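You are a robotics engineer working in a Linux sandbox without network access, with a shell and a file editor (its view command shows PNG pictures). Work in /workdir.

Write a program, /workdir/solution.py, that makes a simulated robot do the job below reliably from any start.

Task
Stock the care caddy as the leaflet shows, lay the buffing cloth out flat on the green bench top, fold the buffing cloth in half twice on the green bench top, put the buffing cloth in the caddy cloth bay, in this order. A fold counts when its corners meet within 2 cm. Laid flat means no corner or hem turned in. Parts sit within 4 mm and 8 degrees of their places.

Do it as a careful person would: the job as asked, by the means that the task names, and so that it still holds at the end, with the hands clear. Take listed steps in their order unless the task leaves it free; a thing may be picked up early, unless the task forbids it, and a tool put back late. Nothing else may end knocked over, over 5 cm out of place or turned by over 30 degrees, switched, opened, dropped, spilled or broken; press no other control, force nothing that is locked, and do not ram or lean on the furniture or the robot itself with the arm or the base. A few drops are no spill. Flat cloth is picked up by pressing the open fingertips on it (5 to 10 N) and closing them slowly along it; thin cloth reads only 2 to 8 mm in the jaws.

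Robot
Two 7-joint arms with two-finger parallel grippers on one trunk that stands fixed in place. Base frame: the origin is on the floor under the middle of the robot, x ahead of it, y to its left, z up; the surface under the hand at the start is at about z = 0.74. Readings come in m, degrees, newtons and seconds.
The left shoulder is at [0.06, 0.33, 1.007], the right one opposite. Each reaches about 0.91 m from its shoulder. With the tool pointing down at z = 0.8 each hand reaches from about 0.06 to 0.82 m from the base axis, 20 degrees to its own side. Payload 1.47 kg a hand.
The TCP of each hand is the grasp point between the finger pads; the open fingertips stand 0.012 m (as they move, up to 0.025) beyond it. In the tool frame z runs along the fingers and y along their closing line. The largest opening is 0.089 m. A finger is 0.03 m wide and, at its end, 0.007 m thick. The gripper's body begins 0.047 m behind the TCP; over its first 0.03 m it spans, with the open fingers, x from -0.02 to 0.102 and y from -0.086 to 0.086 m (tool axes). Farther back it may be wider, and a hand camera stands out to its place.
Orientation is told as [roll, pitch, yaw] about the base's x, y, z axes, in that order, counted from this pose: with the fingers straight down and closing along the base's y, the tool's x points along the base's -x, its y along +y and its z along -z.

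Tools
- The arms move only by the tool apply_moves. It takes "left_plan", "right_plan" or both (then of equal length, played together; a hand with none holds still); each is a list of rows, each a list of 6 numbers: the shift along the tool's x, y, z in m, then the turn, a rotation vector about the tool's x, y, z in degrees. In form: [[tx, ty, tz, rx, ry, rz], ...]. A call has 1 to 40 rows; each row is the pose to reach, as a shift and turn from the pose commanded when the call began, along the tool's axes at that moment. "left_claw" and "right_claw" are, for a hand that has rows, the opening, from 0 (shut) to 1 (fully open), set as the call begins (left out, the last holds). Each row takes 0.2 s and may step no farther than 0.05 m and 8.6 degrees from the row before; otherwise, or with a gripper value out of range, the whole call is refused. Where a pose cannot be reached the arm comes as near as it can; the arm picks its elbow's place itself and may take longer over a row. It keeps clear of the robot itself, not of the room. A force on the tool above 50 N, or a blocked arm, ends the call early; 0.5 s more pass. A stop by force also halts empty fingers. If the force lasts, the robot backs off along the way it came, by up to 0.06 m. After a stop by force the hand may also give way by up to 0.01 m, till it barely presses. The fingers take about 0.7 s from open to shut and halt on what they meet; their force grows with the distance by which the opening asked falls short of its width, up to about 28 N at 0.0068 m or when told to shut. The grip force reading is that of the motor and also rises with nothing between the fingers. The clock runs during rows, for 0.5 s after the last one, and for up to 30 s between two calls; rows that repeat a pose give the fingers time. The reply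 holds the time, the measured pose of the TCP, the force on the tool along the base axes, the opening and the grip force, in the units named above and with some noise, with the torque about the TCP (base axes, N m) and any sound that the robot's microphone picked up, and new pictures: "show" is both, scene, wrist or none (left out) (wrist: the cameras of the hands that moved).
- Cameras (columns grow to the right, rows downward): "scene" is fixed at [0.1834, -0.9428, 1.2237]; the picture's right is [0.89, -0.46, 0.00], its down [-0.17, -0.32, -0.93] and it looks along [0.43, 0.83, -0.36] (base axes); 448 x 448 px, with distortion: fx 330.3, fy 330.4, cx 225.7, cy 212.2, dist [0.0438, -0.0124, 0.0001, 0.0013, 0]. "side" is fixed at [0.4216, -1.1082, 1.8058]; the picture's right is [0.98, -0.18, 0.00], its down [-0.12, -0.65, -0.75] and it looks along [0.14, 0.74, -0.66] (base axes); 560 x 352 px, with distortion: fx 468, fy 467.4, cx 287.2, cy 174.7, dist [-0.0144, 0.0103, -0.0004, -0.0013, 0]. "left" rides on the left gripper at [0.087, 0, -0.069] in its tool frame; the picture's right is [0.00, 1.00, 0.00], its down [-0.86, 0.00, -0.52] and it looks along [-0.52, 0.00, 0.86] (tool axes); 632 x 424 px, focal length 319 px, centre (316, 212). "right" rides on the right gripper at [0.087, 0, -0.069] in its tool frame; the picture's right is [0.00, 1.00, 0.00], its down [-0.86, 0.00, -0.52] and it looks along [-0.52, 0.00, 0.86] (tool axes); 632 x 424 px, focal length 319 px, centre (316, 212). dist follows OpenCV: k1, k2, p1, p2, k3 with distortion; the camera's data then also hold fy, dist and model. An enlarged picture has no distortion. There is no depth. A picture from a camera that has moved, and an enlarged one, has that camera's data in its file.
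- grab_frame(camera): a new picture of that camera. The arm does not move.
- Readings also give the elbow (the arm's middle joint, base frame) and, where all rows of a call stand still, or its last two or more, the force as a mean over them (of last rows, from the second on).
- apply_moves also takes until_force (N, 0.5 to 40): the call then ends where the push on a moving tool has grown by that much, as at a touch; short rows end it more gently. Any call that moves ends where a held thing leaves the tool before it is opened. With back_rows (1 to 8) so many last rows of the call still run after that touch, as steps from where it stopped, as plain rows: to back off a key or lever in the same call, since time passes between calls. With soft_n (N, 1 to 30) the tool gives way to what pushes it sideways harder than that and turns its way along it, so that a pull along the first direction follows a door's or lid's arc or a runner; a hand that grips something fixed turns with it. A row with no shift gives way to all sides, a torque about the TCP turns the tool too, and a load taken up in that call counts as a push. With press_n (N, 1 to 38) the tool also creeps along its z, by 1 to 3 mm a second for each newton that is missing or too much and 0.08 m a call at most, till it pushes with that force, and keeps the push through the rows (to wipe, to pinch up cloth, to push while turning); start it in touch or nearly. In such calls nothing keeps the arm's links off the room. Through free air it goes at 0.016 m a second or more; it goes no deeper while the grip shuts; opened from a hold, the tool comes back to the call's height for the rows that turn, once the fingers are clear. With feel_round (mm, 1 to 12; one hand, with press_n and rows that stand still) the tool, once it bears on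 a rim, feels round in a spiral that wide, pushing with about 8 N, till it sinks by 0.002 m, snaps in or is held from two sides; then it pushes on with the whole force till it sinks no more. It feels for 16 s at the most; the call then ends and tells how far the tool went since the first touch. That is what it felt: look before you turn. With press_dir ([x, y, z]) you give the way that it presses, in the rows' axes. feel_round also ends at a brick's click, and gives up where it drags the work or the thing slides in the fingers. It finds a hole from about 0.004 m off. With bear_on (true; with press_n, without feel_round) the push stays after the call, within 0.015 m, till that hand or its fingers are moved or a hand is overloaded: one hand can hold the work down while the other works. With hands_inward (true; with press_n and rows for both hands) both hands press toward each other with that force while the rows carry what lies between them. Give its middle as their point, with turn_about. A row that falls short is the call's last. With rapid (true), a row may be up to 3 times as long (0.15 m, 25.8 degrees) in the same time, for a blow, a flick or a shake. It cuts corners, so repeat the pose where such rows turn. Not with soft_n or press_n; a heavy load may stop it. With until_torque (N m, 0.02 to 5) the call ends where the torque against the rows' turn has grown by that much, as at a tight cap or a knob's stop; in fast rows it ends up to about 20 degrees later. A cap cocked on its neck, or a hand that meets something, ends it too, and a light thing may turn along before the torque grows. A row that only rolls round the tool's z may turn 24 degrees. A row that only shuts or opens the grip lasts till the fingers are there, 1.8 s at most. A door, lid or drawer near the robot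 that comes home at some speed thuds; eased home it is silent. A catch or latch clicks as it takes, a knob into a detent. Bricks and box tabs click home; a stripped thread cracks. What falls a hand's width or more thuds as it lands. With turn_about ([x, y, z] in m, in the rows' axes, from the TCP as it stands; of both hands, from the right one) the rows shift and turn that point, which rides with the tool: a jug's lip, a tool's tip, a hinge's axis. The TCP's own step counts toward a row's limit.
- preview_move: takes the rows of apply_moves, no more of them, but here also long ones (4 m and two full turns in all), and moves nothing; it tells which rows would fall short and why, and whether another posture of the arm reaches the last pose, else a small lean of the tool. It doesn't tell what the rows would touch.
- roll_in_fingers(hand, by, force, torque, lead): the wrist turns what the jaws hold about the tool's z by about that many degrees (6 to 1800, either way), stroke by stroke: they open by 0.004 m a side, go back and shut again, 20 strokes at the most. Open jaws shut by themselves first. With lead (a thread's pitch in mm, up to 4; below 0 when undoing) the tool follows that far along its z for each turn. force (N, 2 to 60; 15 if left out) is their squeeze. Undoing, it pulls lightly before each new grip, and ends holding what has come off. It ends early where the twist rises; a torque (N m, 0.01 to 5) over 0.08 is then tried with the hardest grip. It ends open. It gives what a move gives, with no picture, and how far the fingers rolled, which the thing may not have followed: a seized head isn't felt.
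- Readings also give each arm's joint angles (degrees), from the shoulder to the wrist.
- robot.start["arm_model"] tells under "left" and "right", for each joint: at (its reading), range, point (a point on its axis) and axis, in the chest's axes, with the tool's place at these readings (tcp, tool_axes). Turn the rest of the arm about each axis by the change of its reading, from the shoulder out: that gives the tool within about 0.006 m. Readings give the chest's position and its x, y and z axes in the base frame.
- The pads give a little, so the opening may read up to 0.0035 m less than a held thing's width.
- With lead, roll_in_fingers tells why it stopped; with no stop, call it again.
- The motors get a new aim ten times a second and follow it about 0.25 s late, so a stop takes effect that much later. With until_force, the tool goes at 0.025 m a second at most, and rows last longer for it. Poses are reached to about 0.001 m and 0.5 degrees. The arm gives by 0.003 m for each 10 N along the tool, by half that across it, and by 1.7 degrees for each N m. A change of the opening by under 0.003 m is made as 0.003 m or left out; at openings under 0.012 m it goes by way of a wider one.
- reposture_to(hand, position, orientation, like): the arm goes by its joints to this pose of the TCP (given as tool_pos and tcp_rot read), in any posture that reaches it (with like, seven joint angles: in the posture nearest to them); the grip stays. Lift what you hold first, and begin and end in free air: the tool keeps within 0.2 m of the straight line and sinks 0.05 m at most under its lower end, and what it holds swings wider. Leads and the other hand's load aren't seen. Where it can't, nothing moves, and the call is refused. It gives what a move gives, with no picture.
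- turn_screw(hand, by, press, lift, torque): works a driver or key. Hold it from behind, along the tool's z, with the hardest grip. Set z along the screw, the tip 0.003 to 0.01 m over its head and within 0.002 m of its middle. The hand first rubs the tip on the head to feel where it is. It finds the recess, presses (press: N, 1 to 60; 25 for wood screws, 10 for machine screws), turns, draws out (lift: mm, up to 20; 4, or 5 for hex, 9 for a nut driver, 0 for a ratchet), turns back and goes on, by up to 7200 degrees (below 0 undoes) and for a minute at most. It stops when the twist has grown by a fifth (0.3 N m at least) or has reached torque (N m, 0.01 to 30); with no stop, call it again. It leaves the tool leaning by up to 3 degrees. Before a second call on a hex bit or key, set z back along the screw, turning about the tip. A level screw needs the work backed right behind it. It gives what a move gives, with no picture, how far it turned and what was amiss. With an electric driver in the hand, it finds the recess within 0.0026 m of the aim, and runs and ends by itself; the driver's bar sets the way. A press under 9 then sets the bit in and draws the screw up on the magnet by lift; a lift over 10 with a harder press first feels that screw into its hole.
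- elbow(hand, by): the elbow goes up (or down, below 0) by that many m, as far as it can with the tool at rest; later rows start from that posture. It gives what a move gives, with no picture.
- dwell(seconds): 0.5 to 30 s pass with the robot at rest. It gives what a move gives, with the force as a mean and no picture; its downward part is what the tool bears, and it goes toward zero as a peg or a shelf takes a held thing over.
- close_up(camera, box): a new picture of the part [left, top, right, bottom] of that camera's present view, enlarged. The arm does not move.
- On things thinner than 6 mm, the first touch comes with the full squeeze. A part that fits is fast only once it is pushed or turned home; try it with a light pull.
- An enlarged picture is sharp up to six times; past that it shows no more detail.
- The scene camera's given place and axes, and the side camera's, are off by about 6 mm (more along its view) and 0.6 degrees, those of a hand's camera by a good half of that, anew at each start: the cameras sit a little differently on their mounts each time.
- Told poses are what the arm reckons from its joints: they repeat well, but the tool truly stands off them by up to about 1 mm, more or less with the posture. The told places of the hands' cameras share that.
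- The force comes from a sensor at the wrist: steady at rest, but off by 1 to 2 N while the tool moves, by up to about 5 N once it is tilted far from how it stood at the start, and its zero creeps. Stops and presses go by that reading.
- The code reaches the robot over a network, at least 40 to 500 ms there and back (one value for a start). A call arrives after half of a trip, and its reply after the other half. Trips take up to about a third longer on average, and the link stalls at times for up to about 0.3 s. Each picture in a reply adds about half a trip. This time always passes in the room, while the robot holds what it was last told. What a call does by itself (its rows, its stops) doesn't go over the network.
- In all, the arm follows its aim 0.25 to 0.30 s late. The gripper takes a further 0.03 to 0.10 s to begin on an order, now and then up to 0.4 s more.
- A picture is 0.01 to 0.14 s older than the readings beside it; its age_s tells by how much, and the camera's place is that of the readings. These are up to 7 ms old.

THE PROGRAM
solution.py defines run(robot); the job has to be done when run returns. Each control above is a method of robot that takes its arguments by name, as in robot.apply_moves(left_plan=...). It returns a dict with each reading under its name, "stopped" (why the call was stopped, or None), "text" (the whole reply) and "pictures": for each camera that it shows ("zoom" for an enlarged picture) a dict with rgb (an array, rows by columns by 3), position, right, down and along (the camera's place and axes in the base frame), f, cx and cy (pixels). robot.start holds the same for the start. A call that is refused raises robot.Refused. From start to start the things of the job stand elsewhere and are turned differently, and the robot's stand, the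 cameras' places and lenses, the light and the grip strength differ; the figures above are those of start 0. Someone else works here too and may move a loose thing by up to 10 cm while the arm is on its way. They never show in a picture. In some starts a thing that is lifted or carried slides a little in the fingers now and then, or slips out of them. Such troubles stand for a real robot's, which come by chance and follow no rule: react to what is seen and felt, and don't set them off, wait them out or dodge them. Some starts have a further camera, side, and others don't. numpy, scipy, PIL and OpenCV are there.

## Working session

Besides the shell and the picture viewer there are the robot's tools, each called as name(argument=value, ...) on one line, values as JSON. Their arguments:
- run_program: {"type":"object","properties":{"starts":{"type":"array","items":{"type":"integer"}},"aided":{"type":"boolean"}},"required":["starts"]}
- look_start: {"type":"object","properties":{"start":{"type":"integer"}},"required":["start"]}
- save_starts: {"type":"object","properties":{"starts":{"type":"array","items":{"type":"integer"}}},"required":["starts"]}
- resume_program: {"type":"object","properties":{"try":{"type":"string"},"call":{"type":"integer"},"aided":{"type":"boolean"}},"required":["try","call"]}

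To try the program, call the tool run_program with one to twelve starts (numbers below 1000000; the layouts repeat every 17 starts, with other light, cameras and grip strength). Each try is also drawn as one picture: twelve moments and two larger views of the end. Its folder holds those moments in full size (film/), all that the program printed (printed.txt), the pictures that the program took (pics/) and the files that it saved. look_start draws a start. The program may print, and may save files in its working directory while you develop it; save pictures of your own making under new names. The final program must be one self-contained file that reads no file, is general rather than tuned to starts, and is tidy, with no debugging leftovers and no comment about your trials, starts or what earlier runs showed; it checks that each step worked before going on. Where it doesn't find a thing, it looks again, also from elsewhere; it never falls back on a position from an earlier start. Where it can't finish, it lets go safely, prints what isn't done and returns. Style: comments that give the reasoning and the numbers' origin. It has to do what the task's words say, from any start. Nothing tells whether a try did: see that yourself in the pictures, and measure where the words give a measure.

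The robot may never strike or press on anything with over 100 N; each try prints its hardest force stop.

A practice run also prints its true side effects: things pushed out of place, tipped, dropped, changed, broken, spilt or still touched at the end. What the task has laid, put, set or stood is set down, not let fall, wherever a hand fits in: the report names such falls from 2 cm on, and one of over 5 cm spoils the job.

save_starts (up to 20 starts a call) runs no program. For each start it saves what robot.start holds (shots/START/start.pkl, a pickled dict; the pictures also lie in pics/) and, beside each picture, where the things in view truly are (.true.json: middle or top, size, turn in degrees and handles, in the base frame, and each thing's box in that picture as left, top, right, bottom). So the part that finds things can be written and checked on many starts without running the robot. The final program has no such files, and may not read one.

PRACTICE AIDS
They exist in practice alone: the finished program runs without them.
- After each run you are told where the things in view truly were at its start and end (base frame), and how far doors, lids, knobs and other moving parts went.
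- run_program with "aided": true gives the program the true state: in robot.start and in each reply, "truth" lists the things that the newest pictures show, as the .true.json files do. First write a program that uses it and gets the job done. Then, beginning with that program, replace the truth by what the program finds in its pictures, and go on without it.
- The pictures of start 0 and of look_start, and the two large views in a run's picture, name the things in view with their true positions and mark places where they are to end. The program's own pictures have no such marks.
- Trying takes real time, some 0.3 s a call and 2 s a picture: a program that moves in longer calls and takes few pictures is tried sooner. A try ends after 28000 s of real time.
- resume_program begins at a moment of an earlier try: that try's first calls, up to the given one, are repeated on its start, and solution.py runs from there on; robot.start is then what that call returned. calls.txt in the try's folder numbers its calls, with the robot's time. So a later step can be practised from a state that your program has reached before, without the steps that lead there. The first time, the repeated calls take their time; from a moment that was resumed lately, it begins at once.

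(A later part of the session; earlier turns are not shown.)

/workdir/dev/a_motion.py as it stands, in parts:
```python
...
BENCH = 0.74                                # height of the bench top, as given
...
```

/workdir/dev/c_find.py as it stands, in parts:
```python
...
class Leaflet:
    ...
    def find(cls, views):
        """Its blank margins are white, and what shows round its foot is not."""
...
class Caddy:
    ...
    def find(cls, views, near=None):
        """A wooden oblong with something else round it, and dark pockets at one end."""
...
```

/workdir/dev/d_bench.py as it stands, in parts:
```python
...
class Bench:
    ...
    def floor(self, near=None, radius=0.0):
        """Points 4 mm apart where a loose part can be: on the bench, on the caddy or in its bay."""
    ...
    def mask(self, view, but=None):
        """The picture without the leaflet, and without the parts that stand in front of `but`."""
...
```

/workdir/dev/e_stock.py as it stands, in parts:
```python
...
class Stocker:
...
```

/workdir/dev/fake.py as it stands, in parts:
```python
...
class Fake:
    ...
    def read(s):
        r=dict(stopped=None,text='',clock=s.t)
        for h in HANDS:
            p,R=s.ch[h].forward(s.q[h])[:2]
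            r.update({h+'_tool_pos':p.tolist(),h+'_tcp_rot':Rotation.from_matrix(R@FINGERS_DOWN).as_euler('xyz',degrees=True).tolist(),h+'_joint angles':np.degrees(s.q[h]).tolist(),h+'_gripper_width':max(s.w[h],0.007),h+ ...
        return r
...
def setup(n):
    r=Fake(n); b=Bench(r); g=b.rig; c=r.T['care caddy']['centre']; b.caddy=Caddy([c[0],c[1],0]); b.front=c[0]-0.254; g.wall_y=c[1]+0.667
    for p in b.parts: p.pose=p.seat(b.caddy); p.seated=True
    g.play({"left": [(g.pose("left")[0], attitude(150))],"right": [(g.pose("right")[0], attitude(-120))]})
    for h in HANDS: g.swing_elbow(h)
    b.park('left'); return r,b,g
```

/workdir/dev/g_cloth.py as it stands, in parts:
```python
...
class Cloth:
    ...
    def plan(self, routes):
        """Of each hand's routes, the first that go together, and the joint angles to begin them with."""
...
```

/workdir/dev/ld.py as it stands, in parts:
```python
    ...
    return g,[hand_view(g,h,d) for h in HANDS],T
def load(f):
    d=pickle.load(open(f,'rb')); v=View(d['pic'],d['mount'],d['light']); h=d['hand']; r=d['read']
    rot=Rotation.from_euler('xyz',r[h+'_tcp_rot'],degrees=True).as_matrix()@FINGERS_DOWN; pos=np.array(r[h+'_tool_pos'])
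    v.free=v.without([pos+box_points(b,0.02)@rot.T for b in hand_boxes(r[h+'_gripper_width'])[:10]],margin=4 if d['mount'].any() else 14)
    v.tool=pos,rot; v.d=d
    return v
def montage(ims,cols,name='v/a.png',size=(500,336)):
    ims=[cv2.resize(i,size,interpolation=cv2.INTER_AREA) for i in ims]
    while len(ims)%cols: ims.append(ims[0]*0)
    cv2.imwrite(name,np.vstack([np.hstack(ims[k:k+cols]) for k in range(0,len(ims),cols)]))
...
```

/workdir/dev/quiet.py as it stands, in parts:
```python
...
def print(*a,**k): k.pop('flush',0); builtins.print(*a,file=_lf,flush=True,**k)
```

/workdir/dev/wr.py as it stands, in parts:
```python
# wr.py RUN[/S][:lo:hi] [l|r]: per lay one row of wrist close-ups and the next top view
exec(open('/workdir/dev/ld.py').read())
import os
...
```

```bash
cd /workdir; sed -n 1,300p dev/c_find.py
```

```text
# ---------------------------------------------------------------------------
# The bench and what stands on it. All sizes were measured in close pictures.
# ---------------------------------------------------------------------------
REACHED = ((0.10, -0.75), (1.00, 0.90))     # the part of the bench that is searched: x, y from and to


def green_edges(views):
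    """Front edge (x) and left edge (y) of the green top; a wall stands on the
    left one. None for an edge that no picture shows."""
    cell = 0.005
    grid = level_grid(*REACHED, cell, BENCH)
    green, seen = np.zeros(grid.shape[:2], bool), np.zeros(grid.shape[:2], bool)
    for view in views:
        pixels = view.project(grid)
        green |= view.sample(view.paint("green"), pixels) > 0.5
        seen |= view.sample(view.free, pixels) > 0.5
    green = ndimage.binary_opening(green, iterations=3)

    def last_green(green, seen):
        # Only lines count that are still in sight 0.03 m past their last green.
        ends = [np.flatnonzero(row)[-1] for row in green if row.sum() > 20]
        rows = [row for row, g in zip(seen, green) if g.sum() > 20]
        ends = [end for end, row in zip(ends, rows) if end + 6 < len(row) and row[end:end + 7].all()]
        return np.median(ends) if len(ends) > 10 else None

    left, front = last_green(green, seen), last_green(green[::-1].T, seen[::-1].T)
    return (None if front is None else grid[-1, 0, 0] - front * cell,
            None if left is None else grid[0, 0, 1] + left * cell)


def level_poses(points, yaws):
    return np.array([(x, y, np.radians(yaw)) for x, y in points[:, :2] for yaw in yaws]).reshape(-1, 3)


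def best_pose(score, poses, steps, tries=4):
    """Score all poses, and climb on from the best few."""
    if not len(poses):
        return None, 0.0
    values = np.concatenate([score(poses[i:i + 4000]) for i in range(0, len(poses), 4000)])
    return max((climb(score, poses[i], steps) for i in np.argsort(-values)[:tries]), key=lambda r: r[1])


class Leaflet:
    """The leaflet, an A3 board that leans back. It is only an obstacle here;
    its pose is that of the middle of its foot, x pointing behind it."""

    WIDTH, LENGTH, LEAN = 0.42, 0.297, np.radians(27.0)
    SLOPE = np.array([np.sin(LEAN), 0.0, np.cos(LEAN)])

    @classmethod
    def spots(cls, across, up):
        return np.array([at((0, a), BENCH) + u * cls.SLOPE for a in across for u in up])

    @classmethod
    def find(cls, views):
        """Its blank margins are white, and what shows round its foot is not."""
        edge, along = cls.WIDTH / 2, np.linspace(-0.2, 0.2, 17)
        white = [cls.spots(along, [0.008]), cls.spots(along[::2], [0.05, 0.1]),
                 cls.spots([edge - 0.006, 0.006 - edge], np.linspace(0.01, 0.15, 6))]
        around = [cls.spots(along, [0.0]) - (0.008, 0, 0),
                  np.array([(x, s * (edge + 0.014), BENCH) for x in (0.0, 0.01, 0.02) for s in (1, -1)])]

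        def score(poses):
            total = 0
            for view in views:
                paper = view.paint("paper")
                inside = [share(view, paper, placed(poses, p), 0.5) for p in white]
                outside = [share(view, view.free - paper, placed(poses, p), 0.5) for p in around]
                total += inside[0] * outside[0] * (1 + inside[1] + inside[2] + outside[1]) / 4
            return total

        grid = level_grid((0.4, -0.5), (1.0, 0.7), 0.008, BENCH)[:, ::3].reshape(-1, 3)
        near = np.zeros(len(grid), bool)
        for view in views:
            rim = cv2.morphologyEx(view.paint("paper"), cv2.MORPH_GRADIENT, np.ones((5, 5)))
            near |= view.sample(rim, view.project(grid)) > 0
        pose, value = best_pose(score, level_poses(grid[near], range(-45, 46, 3)), (0.004, 0.016, 0.03))
        return pose if value > 0.5 else None

    @classmethod
    def blocks(cls, pose):
        """The board and the prop behind it, which stands 0.193 m deep."""
        axes, foot = turn(UP, pose[2]), at(pose, BENCH)
        board = Block(foot + axes @ cls.SLOPE * cls.LENGTH / 2, axes @ turn((0, 1, 0), cls.LEAN),
                      (0.003, cls.WIDTH / 2 + 0.005, cls.LENGTH / 2))
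        prop = Block(foot + axes @ (0.145, 0, 0.09), axes, (0.05, cls.WIDTH / 2, 0.09))
        return [board, prop]


class Caddy:
    """The caddy. Its own x runs from its lettered front to its back, its y
    from the pockets to the cloth bay; the pose is x, y and yaw of its middle."""

    HALF, TOP = (0.100, 0.166), BENCH + 0.034
    BAY, BAY_HALF, BAY_FLOOR = (0.0, 0.066), 0.094, BENCH + 0.006
    ROUND = {"polish": (0.066, -0.128, 0.020), "oil": (0.066, -0.060, 0.016),      # x, y, radius
             "paste": (0.000, -0.128, 0.025), "strings": (0.004, -0.060, 0.012),
             "brush": (-0.060, -0.058, 0.010)}
    SLOT = (-0.066, -0.126, 0.011, 0.026)                                          # x, y, half sides

    def __init__(self, pose):
        self.pose = np.array(pose, float)

    def point(self, xy, z):
        return at(self.pose[:2], z) + self.axes() @ at(xy, 0)

    def axes(self):
        return turn(UP, self.pose[2])

    def corners(self):
        return np.array([self.point((x * self.HALF[0], y * self.HALF[1]), z)
                         for x in (1, -1) for y in (1, -1) for z in (BENCH, self.TOP)])

    def height(self, points):
        """The level of what lies under these points: the bench, the caddy's top or its bay."""
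        local = ((points - self.point((0, 0), 0)) @ self.axes())[..., :2]
        return np.where((np.abs(local - self.BAY) < self.BAY_HALF).all(-1), self.BAY_FLOOR,
                        np.where((np.abs(local) < self.HALF).all(-1), self.TOP, BENCH))

    def distance(self, points):
        """From the caddy, whose bay is hollow."""
        solid = Block(self.point((0, 0), BENCH), self.axes(), (*self.HALF, self.TOP - BENCH))
        local = ((points - self.point(self.BAY, 0)) @ self.axes())
        hollow = np.minimum(self.BAY_HALF - np.abs(local[..., :2]).max(-1), local[..., 2] - self.BAY_FLOOR)
        return np.maximum(solid.distance(points), hollow)

    @classmethod
    def rectangle(cls, x, y, a, b, spacing):
        sides = []
        for s in (1, -1):
            sides.append(line_outline((x + s * a, y - b, cls.TOP), (x + s * a, y + b, cls.TOP),
                                      (s, 0, 0), int(2 * b / spacing)))
            sides.append(line_outline((x - a, y + s * b, cls.TOP), (x + a, y + s * b, cls.TOP),
                                      (0, s, 0), int(2 * a / spacing)))
        return joined(sides)

    @classmethod
    def rims(cls, filled=()):
        """Outlines of the empty pockets and of the bay's side toward them."""
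        rims = [circle_outline((x, y, cls.TOP), r, 36)
                for name, (x, y, r) in cls.ROUND.items() if name not in filled]
        if "eraser" not in filled:
            rims.append(cls.rectangle(*cls.SLOT, 0.0035))
        y = cls.BAY[1] - cls.BAY_HALF
        return joined(rims + [line_outline((-0.09, y, cls.TOP), (0.09, y, cls.TOP), (0, -1, 0), 24)])

    @classmethod
    def find(cls, views, near=None):
        """A wooden oblong with something else round it, and dark pockets at one end."""
        outline, outward = cls.rectangle(0, 0, *cls.HALF, 0.03)
        inner, outer = outline[:, 0] - 0.006 * outward, outline[:, 0] + 0.008 * outward
        rims, away = cls.rims()
        rims, away = rims[::5, 0], away[::5]

        def score(poses):
            total = 0
            for view in views:
                wood = view.paint("wood")
                # Beside a face that looks toward the camera, the foot is the outline.
                eye = placed(np.c_[np.zeros((len(poses), 2)), -poses[:, 2]], [(1, 0, 0), (0, 1, 0)])
                eye = np.einsum("nk,nkj->nj", view.pos[:2] - poses[:, :2], eye)
                facing = eye @ outward.T > (outline[:, 0] * outward).sum(1)
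                beside = placed(poses, outer)
                beside[..., 2][facing] = BENCH
                bright = np.minimum(view.value, 2)
                total += (share(view, wood, placed(poses, inner), 0.6)
                          * share(view, view.free - wood, beside, 0.6)
                          + share(view, bright, placed(poses, rims + 0.004 * away), 0.6)
                          - share(view, bright, placed(poses, rims - 0.005 * away), 0.6))
            return total

        grid = level_grid(*REACHED, 0.012, cls.TOP).reshape(-1, 3)
        if near is not None:
            grid = grid[np.linalg.norm(grid[:, :2] - near, axis=1) < 0.13]
        patch = grid[:, None] + circle_outline((0, 0, 0), 0.065, 12)[0][:, 0]
        wooden = np.max([share(v, v.paint("wood"), patch, 0.6) for v in views], 0) > 0.7
        pose, value = best_pose(score, level_poses(grid[wooden], range(0, 360, 6)), (0.006, 0.006, 0.05), 8)
        return cls(pose) if value > 0.6 else None

    def fit(self, views, masks=None, filled=(), mount=None, fixed=False):
        """Fit the pose to the edges in these views of one camera; given a
        `mount`, that is fitted too (with `fixed`, alone) and returned.
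        self.misfit is then the share of the edges that do not lie on the model."""
        rims, sides = self.rims(filled), self.rectangle(0, 0, *self.HALF, 0.007)
        local, outward = joined([rims, sides])
        count = len(rims[0])
        known = np.r_[self.pose, np.zeros(6) if mount is None else mount]
        loose = np.r_[[not fixed] * 3, [mount is not None] * 6]
        # The given errors of a hand camera, 3.5 mm and 0.35 degrees, hold the mount in bounds.
        weight = np.r_[np.zeros(3), np.full(3, 1 / 0.0035), np.full(3, 1 / np.radians(0.35))]

        def arrange(values):
            known[loose] = values
            self.pose = known[:3].copy()
            if mount is not None:
                for view in views:
                    view.seat(known[3:])
            return self.point((0, 0), 0) + local @ self.axes().T

        for reach in (8, 4, 2):
            points, out = arrange(known[loose]), outward @ self.axes().T
            edges, expected = [], 0
            for view, mask in zip(views, masks or [v.free for v in views]):
                # Pockets are darker than the top; the bench is greener than the wood.
                red, green = view.smooth[..., 0].copy(), view.smooth[..., 1]
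                found, normals, strength = map(np.concatenate, zip(
                    find_edges(view, red, points[:count], out[:count], reach),
                    find_edges(view, green - red, points[count:], out[count:], reach)))
                usable = view.sample(mask, view.project(points[:, 0])) > 0.99
                usable[count:] &= ((view.pos - points[count:, 0]) * out[count:]).sum(1) < -0.005
                edges.append((found, normals, usable & (strength > 0.035)))
                expected += usable.sum()

            def misses(values):
                points = arrange(values)[:, 0]
                return np.concatenate([((v.project(points) - found) * normals).sum(1)[usable]
                                       for v, (found, normals, usable) in zip(views, edges)])

            def costs(values):
                # Edges that are far off are others' (Cauchy's measure); the mount's bounds always hold.
                miss, scale = misses(values), reach / 6
                return np.r_[np.sign(miss) * scale * np.sqrt(np.log1p((miss / scale) ** 2)), (known * weight)[loose]]

            miss = misses(optimize.least_squares(costs, known[loose], x_scale=0.001, max_nfev=30).x)
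        self.misfit = 1 - (np.abs(miss) < 0.7).sum() / max(expected, 60)
        return known[3:]


class Shape:
    """A part's surface. `profile` runs from the middle of the foot to that of
    the top: height (mm), radius (mm), and the paint up to the next entry ("metal"
    mirrors what is near; None has print on it). With `core` the section is an oblong."""

    def __init__(self, profile, core=(0.0, 0.0)):
        heights, radii, paints = zip(*profile)
        self.core, self.radius, self.height = np.array(core), max(radii) / 1000, max(heights) / 1000
        if any(core):
            ring = np.array([(x, y) for x, y in zip([1] * 12 + list(np.linspace(1, -1, 7)[:-1]),
                                                    list(np.linspace(-1, 1, 13)[:-1]) + [1] * 6)])
            ring = np.vstack([ring, -ring])
            rings = [ring * (self.core * (r > 0) + r / 1000) for r in radii]
        else:
            ring = circle_outline((0, 0, 0), 1, 48)[1][:, :2]
            rings = [ring * r / 1000 for r in radii]
        self.mesh = np.array([np.c_[ring, np.full(len(ring), z / 1000)] for ring, z in zip(rings, heights)])
        low, high = self.mesh[:-1], self.mesh[1:]
        low_next, high_next = np.roll(low, -1, 1), np.roll(high, -1, 1)
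        normals = np.cross(high_next - low, high - low_next)
        areas = np.linalg.norm(normals, axis=2)
        self.normals = normals / areas[..., None]
        self.middles = (low + high + low_next + high_next) / 4
        self.paints = paints[:-1]
        # Spots spread over each paint, and a halo 5 mm off the outline from every side.
        random = np.random.default_rng(0)

        def scatter(count, bands, border):
            chance = (areas * np.array(bands)[:, None]).ravel()
            faces = np.unravel_index(random.choice(chance.size, count, p=chance / chance.sum()), areas.shape)
            up, along = random.uniform(border, 1 - border, (count, 1)), random.uniform(size=(count, 1))
            below, above = (a[faces] + along * (b - a)[faces] for a, b in ((low, low_next), (high, high_next)))
            return below + up * (above - below), self.normals[faces]

        self.spots = {paint: scatter(100, [p == paint for p in self.paints], 0.15)
                      for paint in dict.fromkeys(self.paints) if paint in PAINTS}
        self.surface = scatter(6000, [True] * len(self.paints), 0.0)
        self.main = next(iter(self.spots))
        ways = random.normal(size=(160, 3)) * (1, 1, 0.6)
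        ways /= np.linalg.norm(ways, axis=1, keepdims=True)
        corners = self.mesh.reshape(-1, 3)
        self.halo = corners[np.argmax(ways @ corners.T, 1)] + 0.005 * ways, ways

    def block(self, foot, axes):
        return Block(foot + axes[:, 2] * self.height / 2, axes, (*self.core, self.height / 2), self.radius)

    def bodies(self, foot, axes):
        """The convex pieces between the profile's entries, in the base frame."""
        mesh = foot + self.mesh[:, ::2] @ axes.T
        return [mesh[i:i + 2].reshape(-1, 3) for i in range(len(mesh) - 1)]

    def likeness(self, view, feet, axes, mask, above=0.0):
        """How well the picture shows the part at each of these feet: 1 when all
        paints are in their places and the main one stops at the outline.
        Only what lies higher than `above` on the part is looked at."""
        def look(points, normals):
            keep = points[:, 2] >= above
            points = (feet[:, None] + points[keep] @ axes.T).astype(np.float32)
            toward = view.pos - points
            facing = (toward * (normals[keep] @ axes.T)).sum(-1) / np.linalg.norm(toward, axis=-1)
            pixels = view.project(points)
            return pixels, facing, view.sample(mask, pixels)

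        matches = []
        for paint, spots in self.spots.items():
            pixels, facing, seen = look(*spots)
            weight = np.maximum(facing, 0)
            hits = (view.sample(view.paint(paint), pixels) * weight * seen).sum(1)
            matches.append(hits / np.maximum((weight * np.maximum(seen, 0.4)).sum(1), 1.5))
        pixels, facing, seen = look(*self.halo)
```

```bash
cd /workdir; ls runs | tr '\n' ' '; grep -l "left the tool" runs/*/log.txt runs/*/printed.txt 2>/dev/null; ls runs/028_start11 | head -30
```

```text
002_start2 003_start2 004_start0 005_start12 006_start14 007_start14 008_start14 009_start0 010_start0 011_start0 011_start14 012_start0 012_start14 012_start4 012_start8 013_start0 013_start4 014_start0 014_start1 014_start2 014_start3 014_start5 014_start6 014_start7 014_start8 015_start0 016_start0 016_start1 016_start10 016_start11 016_start13 016_start3 016_start5 016_start9 017_start0 018_start0 019_start0 019_start10 019_start11 019_start12 019_start14 019_start15 019_start5 019_start7 020_start0 021_start0 021_start11 021_start12 021_start2 021_start3 021_start4 021_start5 021_start7 022_start0 023_start4 024_start4 025_start4 026_start4 027_start4 028_start0 028_start1 028_start11 028_start12 028_start15 028_start2 028_start3 028_start5 029_start2 030_start4 031_start4 032_start4 033_start4 runs/014_start8/log.txt
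runs/016_start9/log.txt
runs/019_start11/log.txt
runs/021_start11/log.txt
runs/021_start12/log.txt
runs/022_start0/log.txt
runs/028_start11/log.txt
runs/012_start8/printed.txt
calls.txt
film
film.png
log.txt
p000l.pkl
p000r.pkl
p007r.pkl
p009r.pkl
p011r.pkl
p013r.pkl
p015r.pkl
p018r.pkl
p020r.pkl
p023r.pkl
p028r.pkl
p030r.pkl
p033r.pkl
p035r.pkl
p038r.pkl
p043r.pkl
p045r.pkl
p048r.pkl
p052r.pkl
p055r.pkl
p057r.pkl
p060r.pkl
p065r.pkl
p067r.pkl
p070r.pkl
p072r.pkl
```

```bash
cd /workdir; sed -n 300,470p dev/c_find.py; for r in 014_start8 016_start9 019_start11 021_start11 021_start12 022_start0; do echo == $r; grep -B3 -A6 "left the tool" runs/$r/log.txt | cut -c1-170 | head -24; done
```

```text
        pixels, facing, seen = look(*self.halo)
        grazing = np.abs(facing) < 0.25
        spill = seen * view.sample(view.paint(self.main), pixels) + 0.4 * (1 - seen)
        spill = (spill * grazing).sum(1) / np.maximum(grazing.sum(1), 1)
        return np.prod(matches, 0) ** (1 / len(matches)) * (1 - spill)

    def outline(self, view, foot, axes, mask):
        """The edges that this view shows of the part: its outline and the
        borders between its paints. In the part's frame, as find_edges wants them."""
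        eye = (view.pos - foot) @ axes
        front = ((eye - self.middles) * self.normals).sum(2) > 0
        distance = np.linalg.norm(self.middles.mean(1) - eye, axis=1)
        bodies = self.bodies(foot, axes)
        edges = []
        for i, paint in enumerate(self.paints):
            low, high = self.mesh[i], self.mesh[i + 1]
            pairs = []
            for j in np.flatnonzero(front[i] != np.roll(front[i], 1)):
                length = np.linalg.norm(high[j] - low[j])
                pairs += [(low[j] + s / length * (high[j] - low[j]), high[j] - low[j])
                          for s in np.arange(0.001, length - 0.0005, 0.002)]
            if i:
                border = front[i] & front[i - 1] & (len({paint, self.paints[i - 1]} - {None}) == 2)
                after = np.roll(low, -1, 0)
                pairs += [((low[j] + after[j]) / 2, after[j] - low[j])
                          for j in np.flatnonzero((front[i] != front[i - 1]) | border)]
            if pairs:
                points = np.array([(p, p + 0.001 * unit(d)) for p, d in pairs])
                nearer = [b for k, b in enumerate(bodies) if distance[k] < distance[i] and abs(k - i + 0.5) > 1]
                # Eroding what is hidden keeps edges that merely touch a nearer piece.
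                free = cv2.dilate(view.without(nearer, 0, np.ones_like(mask)), np.ones((3, 3))) * mask
                edges.append(points[view.sample(free, view.project(foot + points[:, 0] @ axes.T)) > 0.9])
        return np.concatenate(edges + [np.zeros((0, 2, 3))])

    def contrast(self, view, foot, axes, shifts, mask, above=0.0):
        """For each shift of the part, how much of its outline lies on edges in the picture."""
        local = self.outline(view, foot, axes, mask)
        points = foot + local[local[:, 0, 2] >= above][::2] @ axes.T
        normals = 1.3 * edge_pixels(view, points)[1]
        pixels = view.project((points[:, 0] + shifts[:, None]).astype(np.float32))
        steps = view.sample(view.log, pixels + normals) - view.sample(view.log, pixels - normals)
        steps = np.minimum(np.linalg.norm(steps, axis=-1), 0.35) * view.sample(mask, pixels)
        return steps.sum(1) / max(len(points), 20)

    def fit(self, view, pose_of, start, mask, above=0.0, reaches=(3, 2), prior=0.0):
        """Fit parameters (m, or radians times 0.03 m) so that the edges at the
        pose pose_of(parameters) lie on the picture's. Also gives the share that do."""
        values, start = np.array(start, float), np.array(start, float)
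        for reach in reaches:
            foot, axes = pose_of(values)
            local = self.outline(view, foot, axes, mask)
            local = local[local[:, 0, 2] >= above]
            if len(local) < 12:
                return values, 0.0
            found, normals, strength = find_edges(view, view.log, foot + local @ axes.T,
                                                  np.zeros(3), reach, signed=False)
            usable = strength > 0.06

            def misses(values):
                foot, axes = pose_of(values)
                miss = ((view.project(foot + local[:, 0] @ axes.T) - found) * normals).sum(1)
                return np.r_[miss[usable], prior * (values - start)]

            result = optimize.least_squares(misses, values, loss="cauchy", f_scale=reach / 4,
                                            x_scale=0.001, max_nfev=30)
            values = result.x
        return values, (np.abs(result.fun[:-len(values)]) < 1.2).sum() / len(local)


class Part:
    """A thing for the caddy. `depth` is its pocket's, `hold` the height on it
    that the fingertips reach down to. `pose` is its foot and axes, once seen."""

    SURE = 0.42     # of `find`'s measure: the parts mostly reach 0.6 to 0.9, other things under 0.35

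    def __init__(self, key, name, depth, hold, profile, core=(0.0, 0.0)):
        self.key, self.name, self.depth, self.hold = key, name, depth, hold
        self.shape = Shape(profile, core)
        self.round = not any(core)
        self.pose, self.seated = None, False

    def seat(self, caddy):
        xy = Caddy.ROUND[self.key][:2] if self.round else Caddy.SLOT[:2]
        return caddy.point(xy, Caddy.TOP - self.depth), caddy.axes()

    def block(self):
        return self.shape.block(*self.pose)

    def upright(self):
        return self.pose[1][2, 2] > 0.9

    def stances(self, fallen):
        """The ways that the part can stand (or lie): its foot, from the point under its middle, and its axes."""
        if not fallen:
            return [(np.zeros(3), turn(UP, yaw))
                    for yaw in np.radians([0.0] if self.round else np.arange(0, 180, 12))]
        lying = [turn(UP, yaw) @ turn((0, 1, 0), np.pi / 2)
                 for yaw in np.radians(np.arange(0, 360 if self.round else 180, 12))]
        shape = self.shape
        return [((shape.radius + shape.core[0]) * UP - axes[:, 2] * shape.height / 2, axes) for axes in lying]

    def find(self, view, mask, points, fallen=False):
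        """The part's pose at one of these points, if colours and edges both
        bear it out, and how well they do."""
        shape = self.shape
        blot = cv2.dilate(view.paint(shape.main) * mask, np.ones((7, 7)))
        middle = shape.spots[shape.main][0].mean(0)
        guesses = []
        for offset, axes in self.stances(fallen):
            feet = points[view.sample(blot, view.project(points + offset + axes @ middle)) > 0.5] + offset
            if len(feet):
                feet = feet[::1 + len(feet) // 3000]
                values = shape.likeness(view, feet, axes, mask)
                guesses += [(values[i], feet[i], axes) for i in np.argsort(-values)[:150] if values[i] > 0.25]
        best, best_value, tried = None, self.SURE, []
        for _, foot, axes in sorted(guesses, key=lambda g: -g[0]):
            if len(tried) < 3 and all(np.linalg.norm(foot - t) > 0.02 for t in tried):
                tried.append(foot)
                pose, agreed = self.refine(view, mask, (foot, axes), 0.012)
                value = agreed * np.sqrt(shape.likeness(view, pose[0][None], pose[1], mask)[0])
                if value > best_value:
                    best, best_value = pose, value
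        return best, best_value

    def refine(self, view, mask, pose, span, above=0.0):
        """The pose, shifted by up to `span` and turned on its level till the
        edges fit; and the share of them that do."""
        foot, axes = pose
        middle = foot + axes[:, 2] * self.shape.height / 2
        turns = not self.round or axes[2, 2] < 0.9

        def pose_of(values):
            spin = turn(UP, values[2:].sum() / 0.03)
            return middle + at(values, 0) + spin @ (foot - middle), spin @ axes

        cell = 1.5 * np.linalg.norm(view.pos - middle) / view.f
        shifts = level_grid((-span, -span), (span, span), cell, 0).reshape(-1, 3)
        arcs = 0.03 * np.radians([0, -4, 4, -8, 8, -12, 12] if turns else [0])
        values = [self.shape.contrast(view, *pose_of(np.array([0, 0, arc])), shifts, mask, above) for arc in arcs]
        k, i = np.unravel_index(np.argmax(values), np.shape(values))
        values, agreed = self.shape.fit(view, pose_of, [*shifts[i, :2], arcs[k]][:2 + turns], mask, above)
        return pose_of(values), agreed


def leaflet_steps():
    """The parts, in the leaflet's three steps. Each stands upright in the pocket with its name."""
    polish = Part("polish", "guitar polish bottle", 0.026, 0.050, [
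        (0, 0, "white"), (0, 18.4, "white"), (1, 19, "white"), (20, 19, None), (80, 19, "white"),
        (84, 19, "white"), (91, 16, "white"), (96.3, 10.5, "black"), (111, 10.5, "black"),
        (112, 9.5, "black"), (112, 0, None)])
    oil = Part("oil", "lemon oil bottle", 0.026, 0.042, [
        (0, 0, "yellow"), (0, 14.6, "yellow"), (1, 15, "yellow"), (70, 15, "yellow"),
        (82, 10.5, "black"), (97, 10.5, "black"), (98, 9.5, "black"), (98, 0, None)])
    tin = Part("paste", "fret paste tin", 0.012, 0.014, [
        (0, 0, "metal"), (0, 23.5, "metal"), (15, 23.5, "blue"), (15.1, 24, "blue"), (26, 24, "blue"),
        (26, 17, None), (26, 0, None)])
    stick = Part("strings", "string cleaner stick", 0.026, 0.038, [
        (0, 0, "red"), (0, 10.3, "red"), (1, 10.8, "red"), (58, 10.8, "black"), (79.3, 11, "black"),
        (81, 9, "black"), (81, 0, None)])
    eraser = Part("eraser", "fret eraser", 0.014, 0.016, [
        (0, 0, "grey"), (0, 0.3, "grey"), (0.8, 1, "grey"), (27.2, 1, "grey"), (28, 0.3, "grey"),
        (28, 0, None)], core=(0.009, 0.024))
    brush = Part("brush", "dusting brush", 0.026, 0.033, [
        (0, 0, "emerald"), (0, 8.6, "emerald"), (1, 9, "emerald"), (58, 8.8, "metal"), (70, 8.4, "black"),
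        (89, 10.8, "black"), (96, 8.4, "black"), (100, 4, "black"), (100, 0, None)])
    return [[polish, oil], [tin, stick], [eraser, brush]]
== 014_start8
     in: [-0.4 -1.6  1.4] misfit 0.04 t 128.7
     seat oil [0.6 0.6 0. ] 0.78 0.79
#86 paste up=True yaw240 p0 sure=0.66 low [-0.4 -0.   0. ] 0.76 
   ! 90 stopped in row 6 (right hand): the held thing left the tool; the commanded pose is now the measured one
#101 paste up=True yaw180 p0 sure=0.67 low [-0.4 -0.4  0. ] 0.75 
     held w=0.0481 seen [-0.5  1.  -0.7] now [ 3.1  1.4 -0.3] 0.58 true [ 1.4  0.4 -0.4] 0
     in: [ 0.7 -1.1 -2.3] misfit 0.1 t 170.9
     seat paste [-0.3  1.2  0. ] 0.6 0.94
Traceback (most recent call last):
  File "solution.py", line 1604, in run
== 016_start9
     held w=0.0371 dy=0.7 [0.1 0.3] match 0.79 still 0.78 true [ 0.9 -1.  -0.3] 0
#85 polish up=True yaw180 p0 sure=0.64 low [ 0.6 -0.2  0. ] 0.85 
     held w=0.0382 dy=0.7 [11.6 -0.6] match 0.10 still -0.10 true [-26.3  -2.8  13.9] 26
   ! 91 stopped in row 4 (right hand): the held thing left the tool; the commanded pose is now the measured one
Traceback (most recent call last):
  File "solution.py", line 1622, in run
    Stocker(b).stock()
    ~~~~~~~~~~~~~~~~^^
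  File "solution.py", line 1309, in stock
    self.stow(part)
== 019_start11
#51 t=83 pressed l[612, 238, 745] yaw200 ln0 sw-38 F[-1.1, -0.4, 6.2] w30.0
#52 t=90 shut l[613, 237, 744] yaw200 ln1 sw-38 F[-1.6, -0.3, 6.9] w1.6
#53 t=94 carried l[486, 75, 1102] yaw180 ln0 sw-25 F[-0.2, 0.2, -0.9] w1.2
   ! 56 stopped in row 19 (left hand): the held thing left the tool; the commanded pose is now the measured one
#56 t=100 carried l[525, 458, 745] yaw180 ln0 sw-33 F[-0.5, 0.0, -0.5] w0.4
#64 t=109 sides [111, 274, 167, 363] 48 178
    truth [[509, 184, 741], [580, 229, 747], [602, 461, 742], [541, 176, 757]] 0.37 0.768
#69 t=120 pressed l[564, 444, 741] yaw210 ln1 sw-40 F[-1.7, -0.9, 6.8] w30.4
#70 t=126 shut l[564, 444, 742] yaw211 ln1 sw-40 F[0.0, -0.8, 4.6] w3.2
#71 t=131 carried l[483, 73, 1099] yaw180 ln0 sw-41 F[-0.5, 0.0, -0.5] w2.7
== 021_start11
#48 t=77 chose [677, 419, 742] [620, 217, 742] [55, 812] [0, 90000]
#55 t=103 shut r[627, 238, 750] yaw74 ln30 sw-1 F[-0.9, 0.2, 6.7] w2.4 l[669, 387, 744] yaw164 ln0 sw-41 F[-0.8, -0.9, 5.9] w3.6
#56 t=107 carried l[373, 272, 1031] yaw180 ln0 sw-56 F[-0.1, -0.2, -0.6] w2.7 r[374, 116, 1034] yaw90 ln20 sw-0 F[0.1, -0.2, 0.0] w2.0
   ! 57 stopped in row 24 (right hand): the held thing left the tool; the commanded pose is now the measured one
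#57 t=113 stretched l[373, 390, 1034] yaw180 ln0 sw-41 F[-0.1, 0.0, -1.0] w2.7 r[375, 116, 1034] yaw90 ln20 sw-0 F[-0.4, -0.3, 0.2] w0.0
#58 t=115 laid r[375, 108, 789] yaw90 ln20 sw-1 F[-0.1, -0.1, 0.1] w0.0 l[373, 390, 785] yaw180 ln0 sw-23 F[-0.5, 0.0, -0.4] w2.7
#59 t=117 open r[375, 108, 789] yaw90 ln20 sw-1 F[-0.1, -0.3, 0.3] w40.0 l[373, 390, 785] yaw180 ln0 sw-23 F[-0.5, -0.1, -0.3] w40.0
#66 t=127 sides [93, 75, 77, 33] 11 64
    truth [[384, 358, 1], [351, 303, 1], [246, 282, 31], [221, 427, 1]] 0.32 0.047
#68 t=133 trail [223, 160, 740]
== 021_start12
    truth [[442, 214, 741], [577, 201, 741], [622, 296, 742], [599, 453, 741]] 0.41 0.775
#101 t=208 chose [588, 465, 742] [443, 215, 742] [117, 963] [0, 0]
#113 t=242 shut r[463, 236, 742] yaw150 ln0 sw0 F[-0.4, 0.0, 5.8] w0.9 l[590, 440, 743] yaw150 ln0 sw-16 F[-0.9, -0.5, 6.7] w8.8
   ! 114 stopped in row 13 (right hand): the held thing left the tool; the commanded pose is now the measured one
#114 t=246 carried l[638, 453, 1010] yaw178 ln0 sw-20 F[0.9, 0.2, -0.3] w7.9 r[624, 219, 1011] yaw175 ln26 sw-2 F[-0.6, 0.0, -0.5] w0.0
#115 t=248 laid r[616, 212, 789] yaw175 ln26 sw-2 F[-0.4, -0.7, -0.1] w0.0 l[638, 453, 785] yaw178 ln0 sw-21 F[0.2, 0.0, 0.0] w7.9
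#118 t=251 open r[616, 212, 789] yaw175 ln26 sw-2 F[-0.5, -0.5, -0.1] w40.0 l[638, 453, 785] yaw178 ln0 sw-21 F[0.3, -0.1, 0.0] w40.0
#127 t=261 sides [132, 107, 107, 170] 20 124
    truth [[596, 426, 741], [638, 441, 741], [633, 504, 742], [614, 485, 747]] 0.17 0.795
#128 t=269 trail [596, 472, 740]
== 022_start0
   ! 62 right hand out of reach, approached as far as the arm can: row 1 (row 1: the arm can't take that pose from this posture; short by 0.0 m and 3.0 degrees)
   truth [[572, -9, 741], [312, 50, 741], [282, 265, 742], [542, 254, 741]] 0.88
73 far 0.045 0.012 0.016 7 (0.034, 0.024, 0.014) [0.8 3.2] [0.8 3.6] [740.6 741.9]
   ! 74 stopped in row 2 (left hand): the held thing left the tool; the commanded pose is now the measured one
   truth [[569, 31, 741], [319, 34, 741], [304, 278, 741], [564, 233, 741]] 0.88
85 near 0.03 0.012 0.016 7 (0.022, 0.014) [2.4 2.8] [4.1 4.1] [741.3 742.8]
   truth [[564, 30, 741], [321, 26, 741], [285, 255, 741], [551, 238, 741]] 0.88
   WHY ['left', 'right'] [array([500., 219., 814.]), array([511.,  54., 813.])] [array([  5.,   5.,  10., 139.,  -2.,  36.,  20.]), array([ 43.,  29.,  -1., 104.,  -0.,  
Traceback (most recent call last):
  File "solution.py", line 2214, in run
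```

```bash
cd /workdir; ls runs/028_start11/p0[89]*; python3 - <<'E'
exec(open('/workdir/dev/ld.py').read())
ims=[]
for f in sorted(glob.glob('runs/028_start11/p0[89]*r.pkl'))[:9]:
    v=load(f); im=v.rgb[:,:,::-1].copy(); cv2.putText(im,f[-9:-4]+v.d['who'],(5,20),0,0.7,(255,255,255),2); ims.append(im)
    print(f[-9:-4],{k:(t['centre'],t['tilt'],t['yaw']) for k,t in v.d['truth'].items() if k in('fret eraser','dusting brush')})
montage(ims,3,size=(632,424))
E
```

```text
runs/028_start11/p080r.pkl
runs/028_start11/p082r.pkl
runs/028_start11/p085r.pkl
runs/028_start11/p087r.pkl
runs/028_start11/p093r.pkl
runs/028_start11/p095r.pkl
runs/028_start11/p096r.pkl
p080r {'fret eraser': ([0.412, 0.017, 0.754], 0, -49.0), 'dusting brush': ([0.511, 0.123, 0.79], 0, -92.0)}
p082r {'fret eraser': ([0.412, 0.017, 0.754], 0, -49.0), 'dusting brush': ([0.511, 0.123, 0.79], 0, -92.0)}
p085r {'fret eraser': ([0.412, 0.017, 0.754], 0, -49.0), 'dusting brush': ([0.511, 0.123, 0.79], 0, -92.0)}
p087r {'fret eraser': ([0.411, 0.016, 0.754], 1, -49.0), 'dusting brush': ([0.511, 0.123, 0.79], 0, -92.0)}
p093r {'fret eraser': ([0.448, -0.04, 0.754], 0, -59.0), 'dusting brush': ([0.511, 0.123, 0.79], 0, -92.0)}
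p095r {'fret eraser': ([0.448, -0.04, 0.754], 0, -59.0), 'dusting brush': ([0.511, 0.123, 0.79], 0, -92.0)}
p096r {'fret eraser': ([0.448, -0.04, 0.754], 0, -59.0), 'dusting brush': ([0.511, 0.123, 0.79], 0, -92.0)}
```

View /workdir/v/a.png

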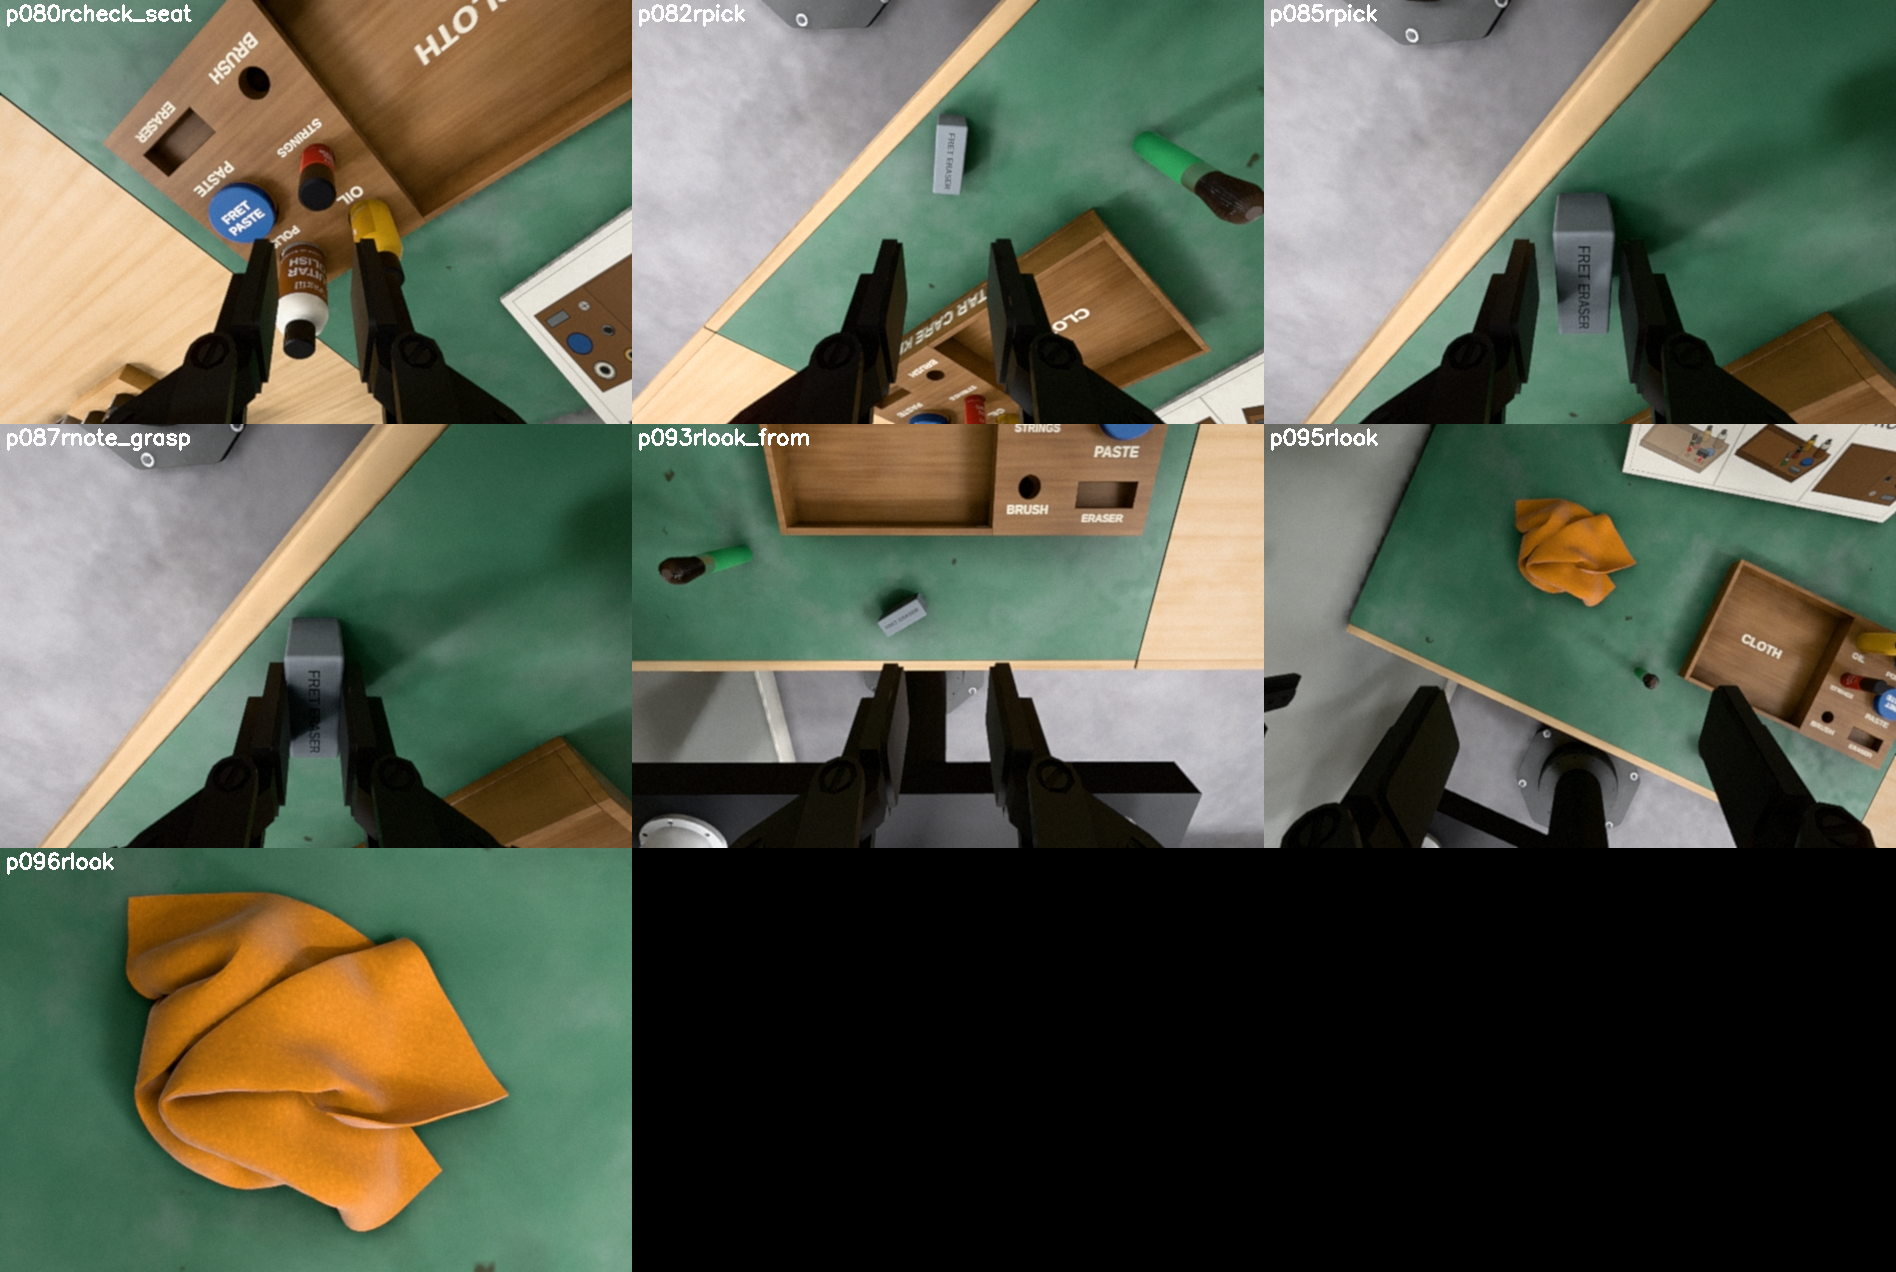

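```bash
cd /workdir; cat dev/fake.py; cat dev/t_plan.py | head -40
```

```text
# kinematic stand-in for the robot, for trying plans offline
import sys,pickle,glob,json,time
exec(''.join(open(f).read() for f in sorted(glob.glob('/workdir/dev/[a-h]_*.py'))))
np.set_printoptions(precision=3,suppress=True,linewidth=170)
class Fake:
    def __init__(s,n):
        s.start=pickle.load(open(f'/workdir/shots/{n}/start.pkl','rb')); s.T={}
        for f in glob.glob(f'/workdir/shots/{n}/pics/*.true.json'):
            for t in json.load(open(f))['things']: s.T[t['name']]=t
        s.ch={h:Chain(s.start['arm_model'][h],np.array(s.start['chest position'])) for h in HANDS}
        s.q={h:np.radians(s.start[h+'_joint angles']) for h in HANDS}; s.w={h:0.089 for h in HANDS}; s.t=0; s.rep=0
    def read(s):
        r=dict(stopped=None,text='',clock=s.t)
        for h in HANDS:
            p,R=s.ch[h].forward(s.q[h])[:2]
            r.update({h+'_tool_pos':p.tolist(),h+'_tcp_rot':Rotation.from_matrix(R@FINGERS_DOWN).as_euler('xyz',degrees=True).tolist(),h+'_joint angles':np.degrees(s.q[h]).tolist(),h+'_gripper_width':max(s.w[h],0.007),h+'_wrist_force':[0,0,0]})
        return r
    def apply_moves(s,**k):
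        for h in HANDS:
            if h+'_plan' in k:
                p,R=s.ch[h].forward(s.q[h])[:2]; rows=k[h+'_plan']
                if k.get('until_force')==2.0: rows=rows[:3]
                for row in rows:
                    q=s.ch[h].solve(s.q[h],p+R@row[:3],R@Rotation.from_rotvec(row[3:],degrees=True).as_matrix(),rounds=20); s.q[h]=s.q[h] if q is None else q
                if h+'_claw' in k: s.w[h]=k[h+'_claw']*0.089
        s.t+=0.2*len(rows)+0.7
        return s.read()
    def reposture_to(s,hand,position,orientation,like):
        s.q[hand]=np.radians(like); s.t+=2; s.rep+=1; return s.read()
def setup(n):
    r=Fake(n); b=Bench(r); g=b.rig; c=r.T['care caddy']['centre']; b.caddy=Caddy([c[0],c[1],0]); b.front=c[0]-0.254; g.wall_y=c[1]+0.667
    for p in b.parts: p.pose=p.seat(b.caddy); p.seated=True
    g.play({"left": [(g.pose("left")[0], attitude(150))],"right": [(g.pose("right")[0], attitude(-120))]})
    for h in HANDS: g.swing_elbow(h)
    b.park('left'); return r,b,g
exec(open('/workdir/dev/fake.py').read())
Cloth.variant=lambda s,k,d:d
def dbg(s,tag,hands,*a):
    if tag=='chose': print(' ',a[-1],end='')
    if tag=='stretched': print(' span%.2f'%(s.rig.pose('left')[0][1]-s.rig.pose('right')[0][1]),end='')
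    if tag=='shut': print('  ',*[f"{h[0]}:yaw{bearing(-s.rig.pose(h)[1][:,0])%360:.0f} ln{np.degrees(np.arccos(-s.rig.pose(h)[1][2,2])):.0f} sw{np.degrees(Chain.swivel(s.rig.chain[h].forward(s.rig.joints()[h])[2])):.0f}" for h in hands],end='')
Cloth.debug=dbg
def mk(poly,only=None):
    c=np.mean(poly,0); R=attitude(180); v=View(dict(rgb=np.full((600,600,3),100,np.uint8),f=600,cx=300,cy=300,position=at(c,1.24),right=[0,-1,0],down=[-1,0,0],along=[0,0,-1]))
    px=np.zeros((600,600),np.uint8); cv2.fillPoly(px,[v.project(np.array([at(p,BENCH) for p in poly])).round().astype(np.int32)],1)
    o=Outline(v,px,v.free,BENCH+0.002); T=o.tips()
    if only is not None: T=[t for t in T if min(np.linalg.norm(t.point-poly[i]) for i in only)<0.02]
    o.tips=lambda:T; return o
_prep=Rig.prepare
def prep(g,paths):
    x=_prep(g,paths)
    if len(paths)==2 and not x:
        J=g.joints(); print('prep',x,round(g.room(J,paths),4),[np.degrees(q).round() for q in J.values()])
        rows=g.rows({h:g.pose(h) for h in paths},paths,0.05,12.)
        for ps in zip(*rows.values()):
            J=dict(J,**{h:g.chain[h].solve(J[h],*p) for h,p in zip(rows,ps)})
            if any(q is None for q in J.values()): print('unreach',ps); break
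            print('   ',[(p[0]*1000).round() for p in ps],[round(np.degrees(Chain.swivel(g.chain[h].forward(J[h])[2]))) for h in J],round(g.slack(J,rows),2),round(g.room(J,rows),4),np.degrees(J['left']).round())
    return x
Rig.prepare=prep
for n in map(int,sys.argv[1:]):
    r,b,g=setup(n); c=Cloth(b); print('\nstart',n,round(c.front,3),round(c.right,3),end='')
    def look():
        b.park('left'); P=c.viewpoint(c.spot); b.travel('right',P); print(' view',(P[0]+P[1]@CAMERA_AT-c.spot)[:2].round(2),end='')
    def step(name,f):
        t=time.time(); t1=r.t; k=r.rep; print('\n ',name,end='')
        try: look(); x=f()
        except Failed as e: print(' FAILED',e,end=''); c.holding=[]
        else: print(' ->',x,end='')
        print(f' cpu{time.time()-t:.1f} sim{r.t-t1:.0f} rep{r.rep-k}',end='')
    h=at(r.T['buffing cloth']['centre'],BENCH); m=c.middle; S=SIDE/2
    H=[h+(0.03,0.12,0),h+(-0.06,0.02,0),h+(-0.02,-0.1,0),h+(0.06,-0.02,0)]
    step('heap',lambda:c.lay_out(mk(H)))
    step('trail',lambda:c.trail(mk(H),H))
    C=[m+(-S,S,0),m+(-S,-S,0),m+(S,-S,0),m+(S,S,0)]
```

```bash
cd /workdir; cat > dev/t_er.py <<'E'
exec(open('/workdir/dev/fake.py').read())
src=open('/workdir/dev/ld.py').read(); exec(src[src.index('def load(f)'):src.index('def montage')])
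r,b,g=setup(11); v=load('runs/028_start11/p093r.pkl')
er,br=b.parts[4:]; er.seated=br.seated=False; br.pose=np.array([0.511,0.123,BENCH]),np.eye(3); er.pose=None
for f in (False,True):
    p,val=er.find(v,b.mask(v,er),b.floor(),f); print(f,p,val)
er.pose=er.find(v,b.mask(v,er),b.floor(),False)[0]
s=Stocker(b); gr=s.plan(er); print(gr.yaw,gr.pitch)
E
python3 dev/t_er.py
```

```text
False (array([ 0.447, -0.041,  0.74 ]), array([[ 0.819, -0.574,  0.   ],
       [ 0.574,  0.819,  0.   ],
       [ 0.   ,  0.   ,  1.   ]])) 0.45114762366324546
True (array([ 0.435, -0.045,  0.75 ]), array([[ 0.   , -0.52 ,  0.854],
       [ 0.   ,  0.854,  0.52 ],
       [-1.   ,  0.   ,  0.   ]])) 0.4586099817204025
270 0
```

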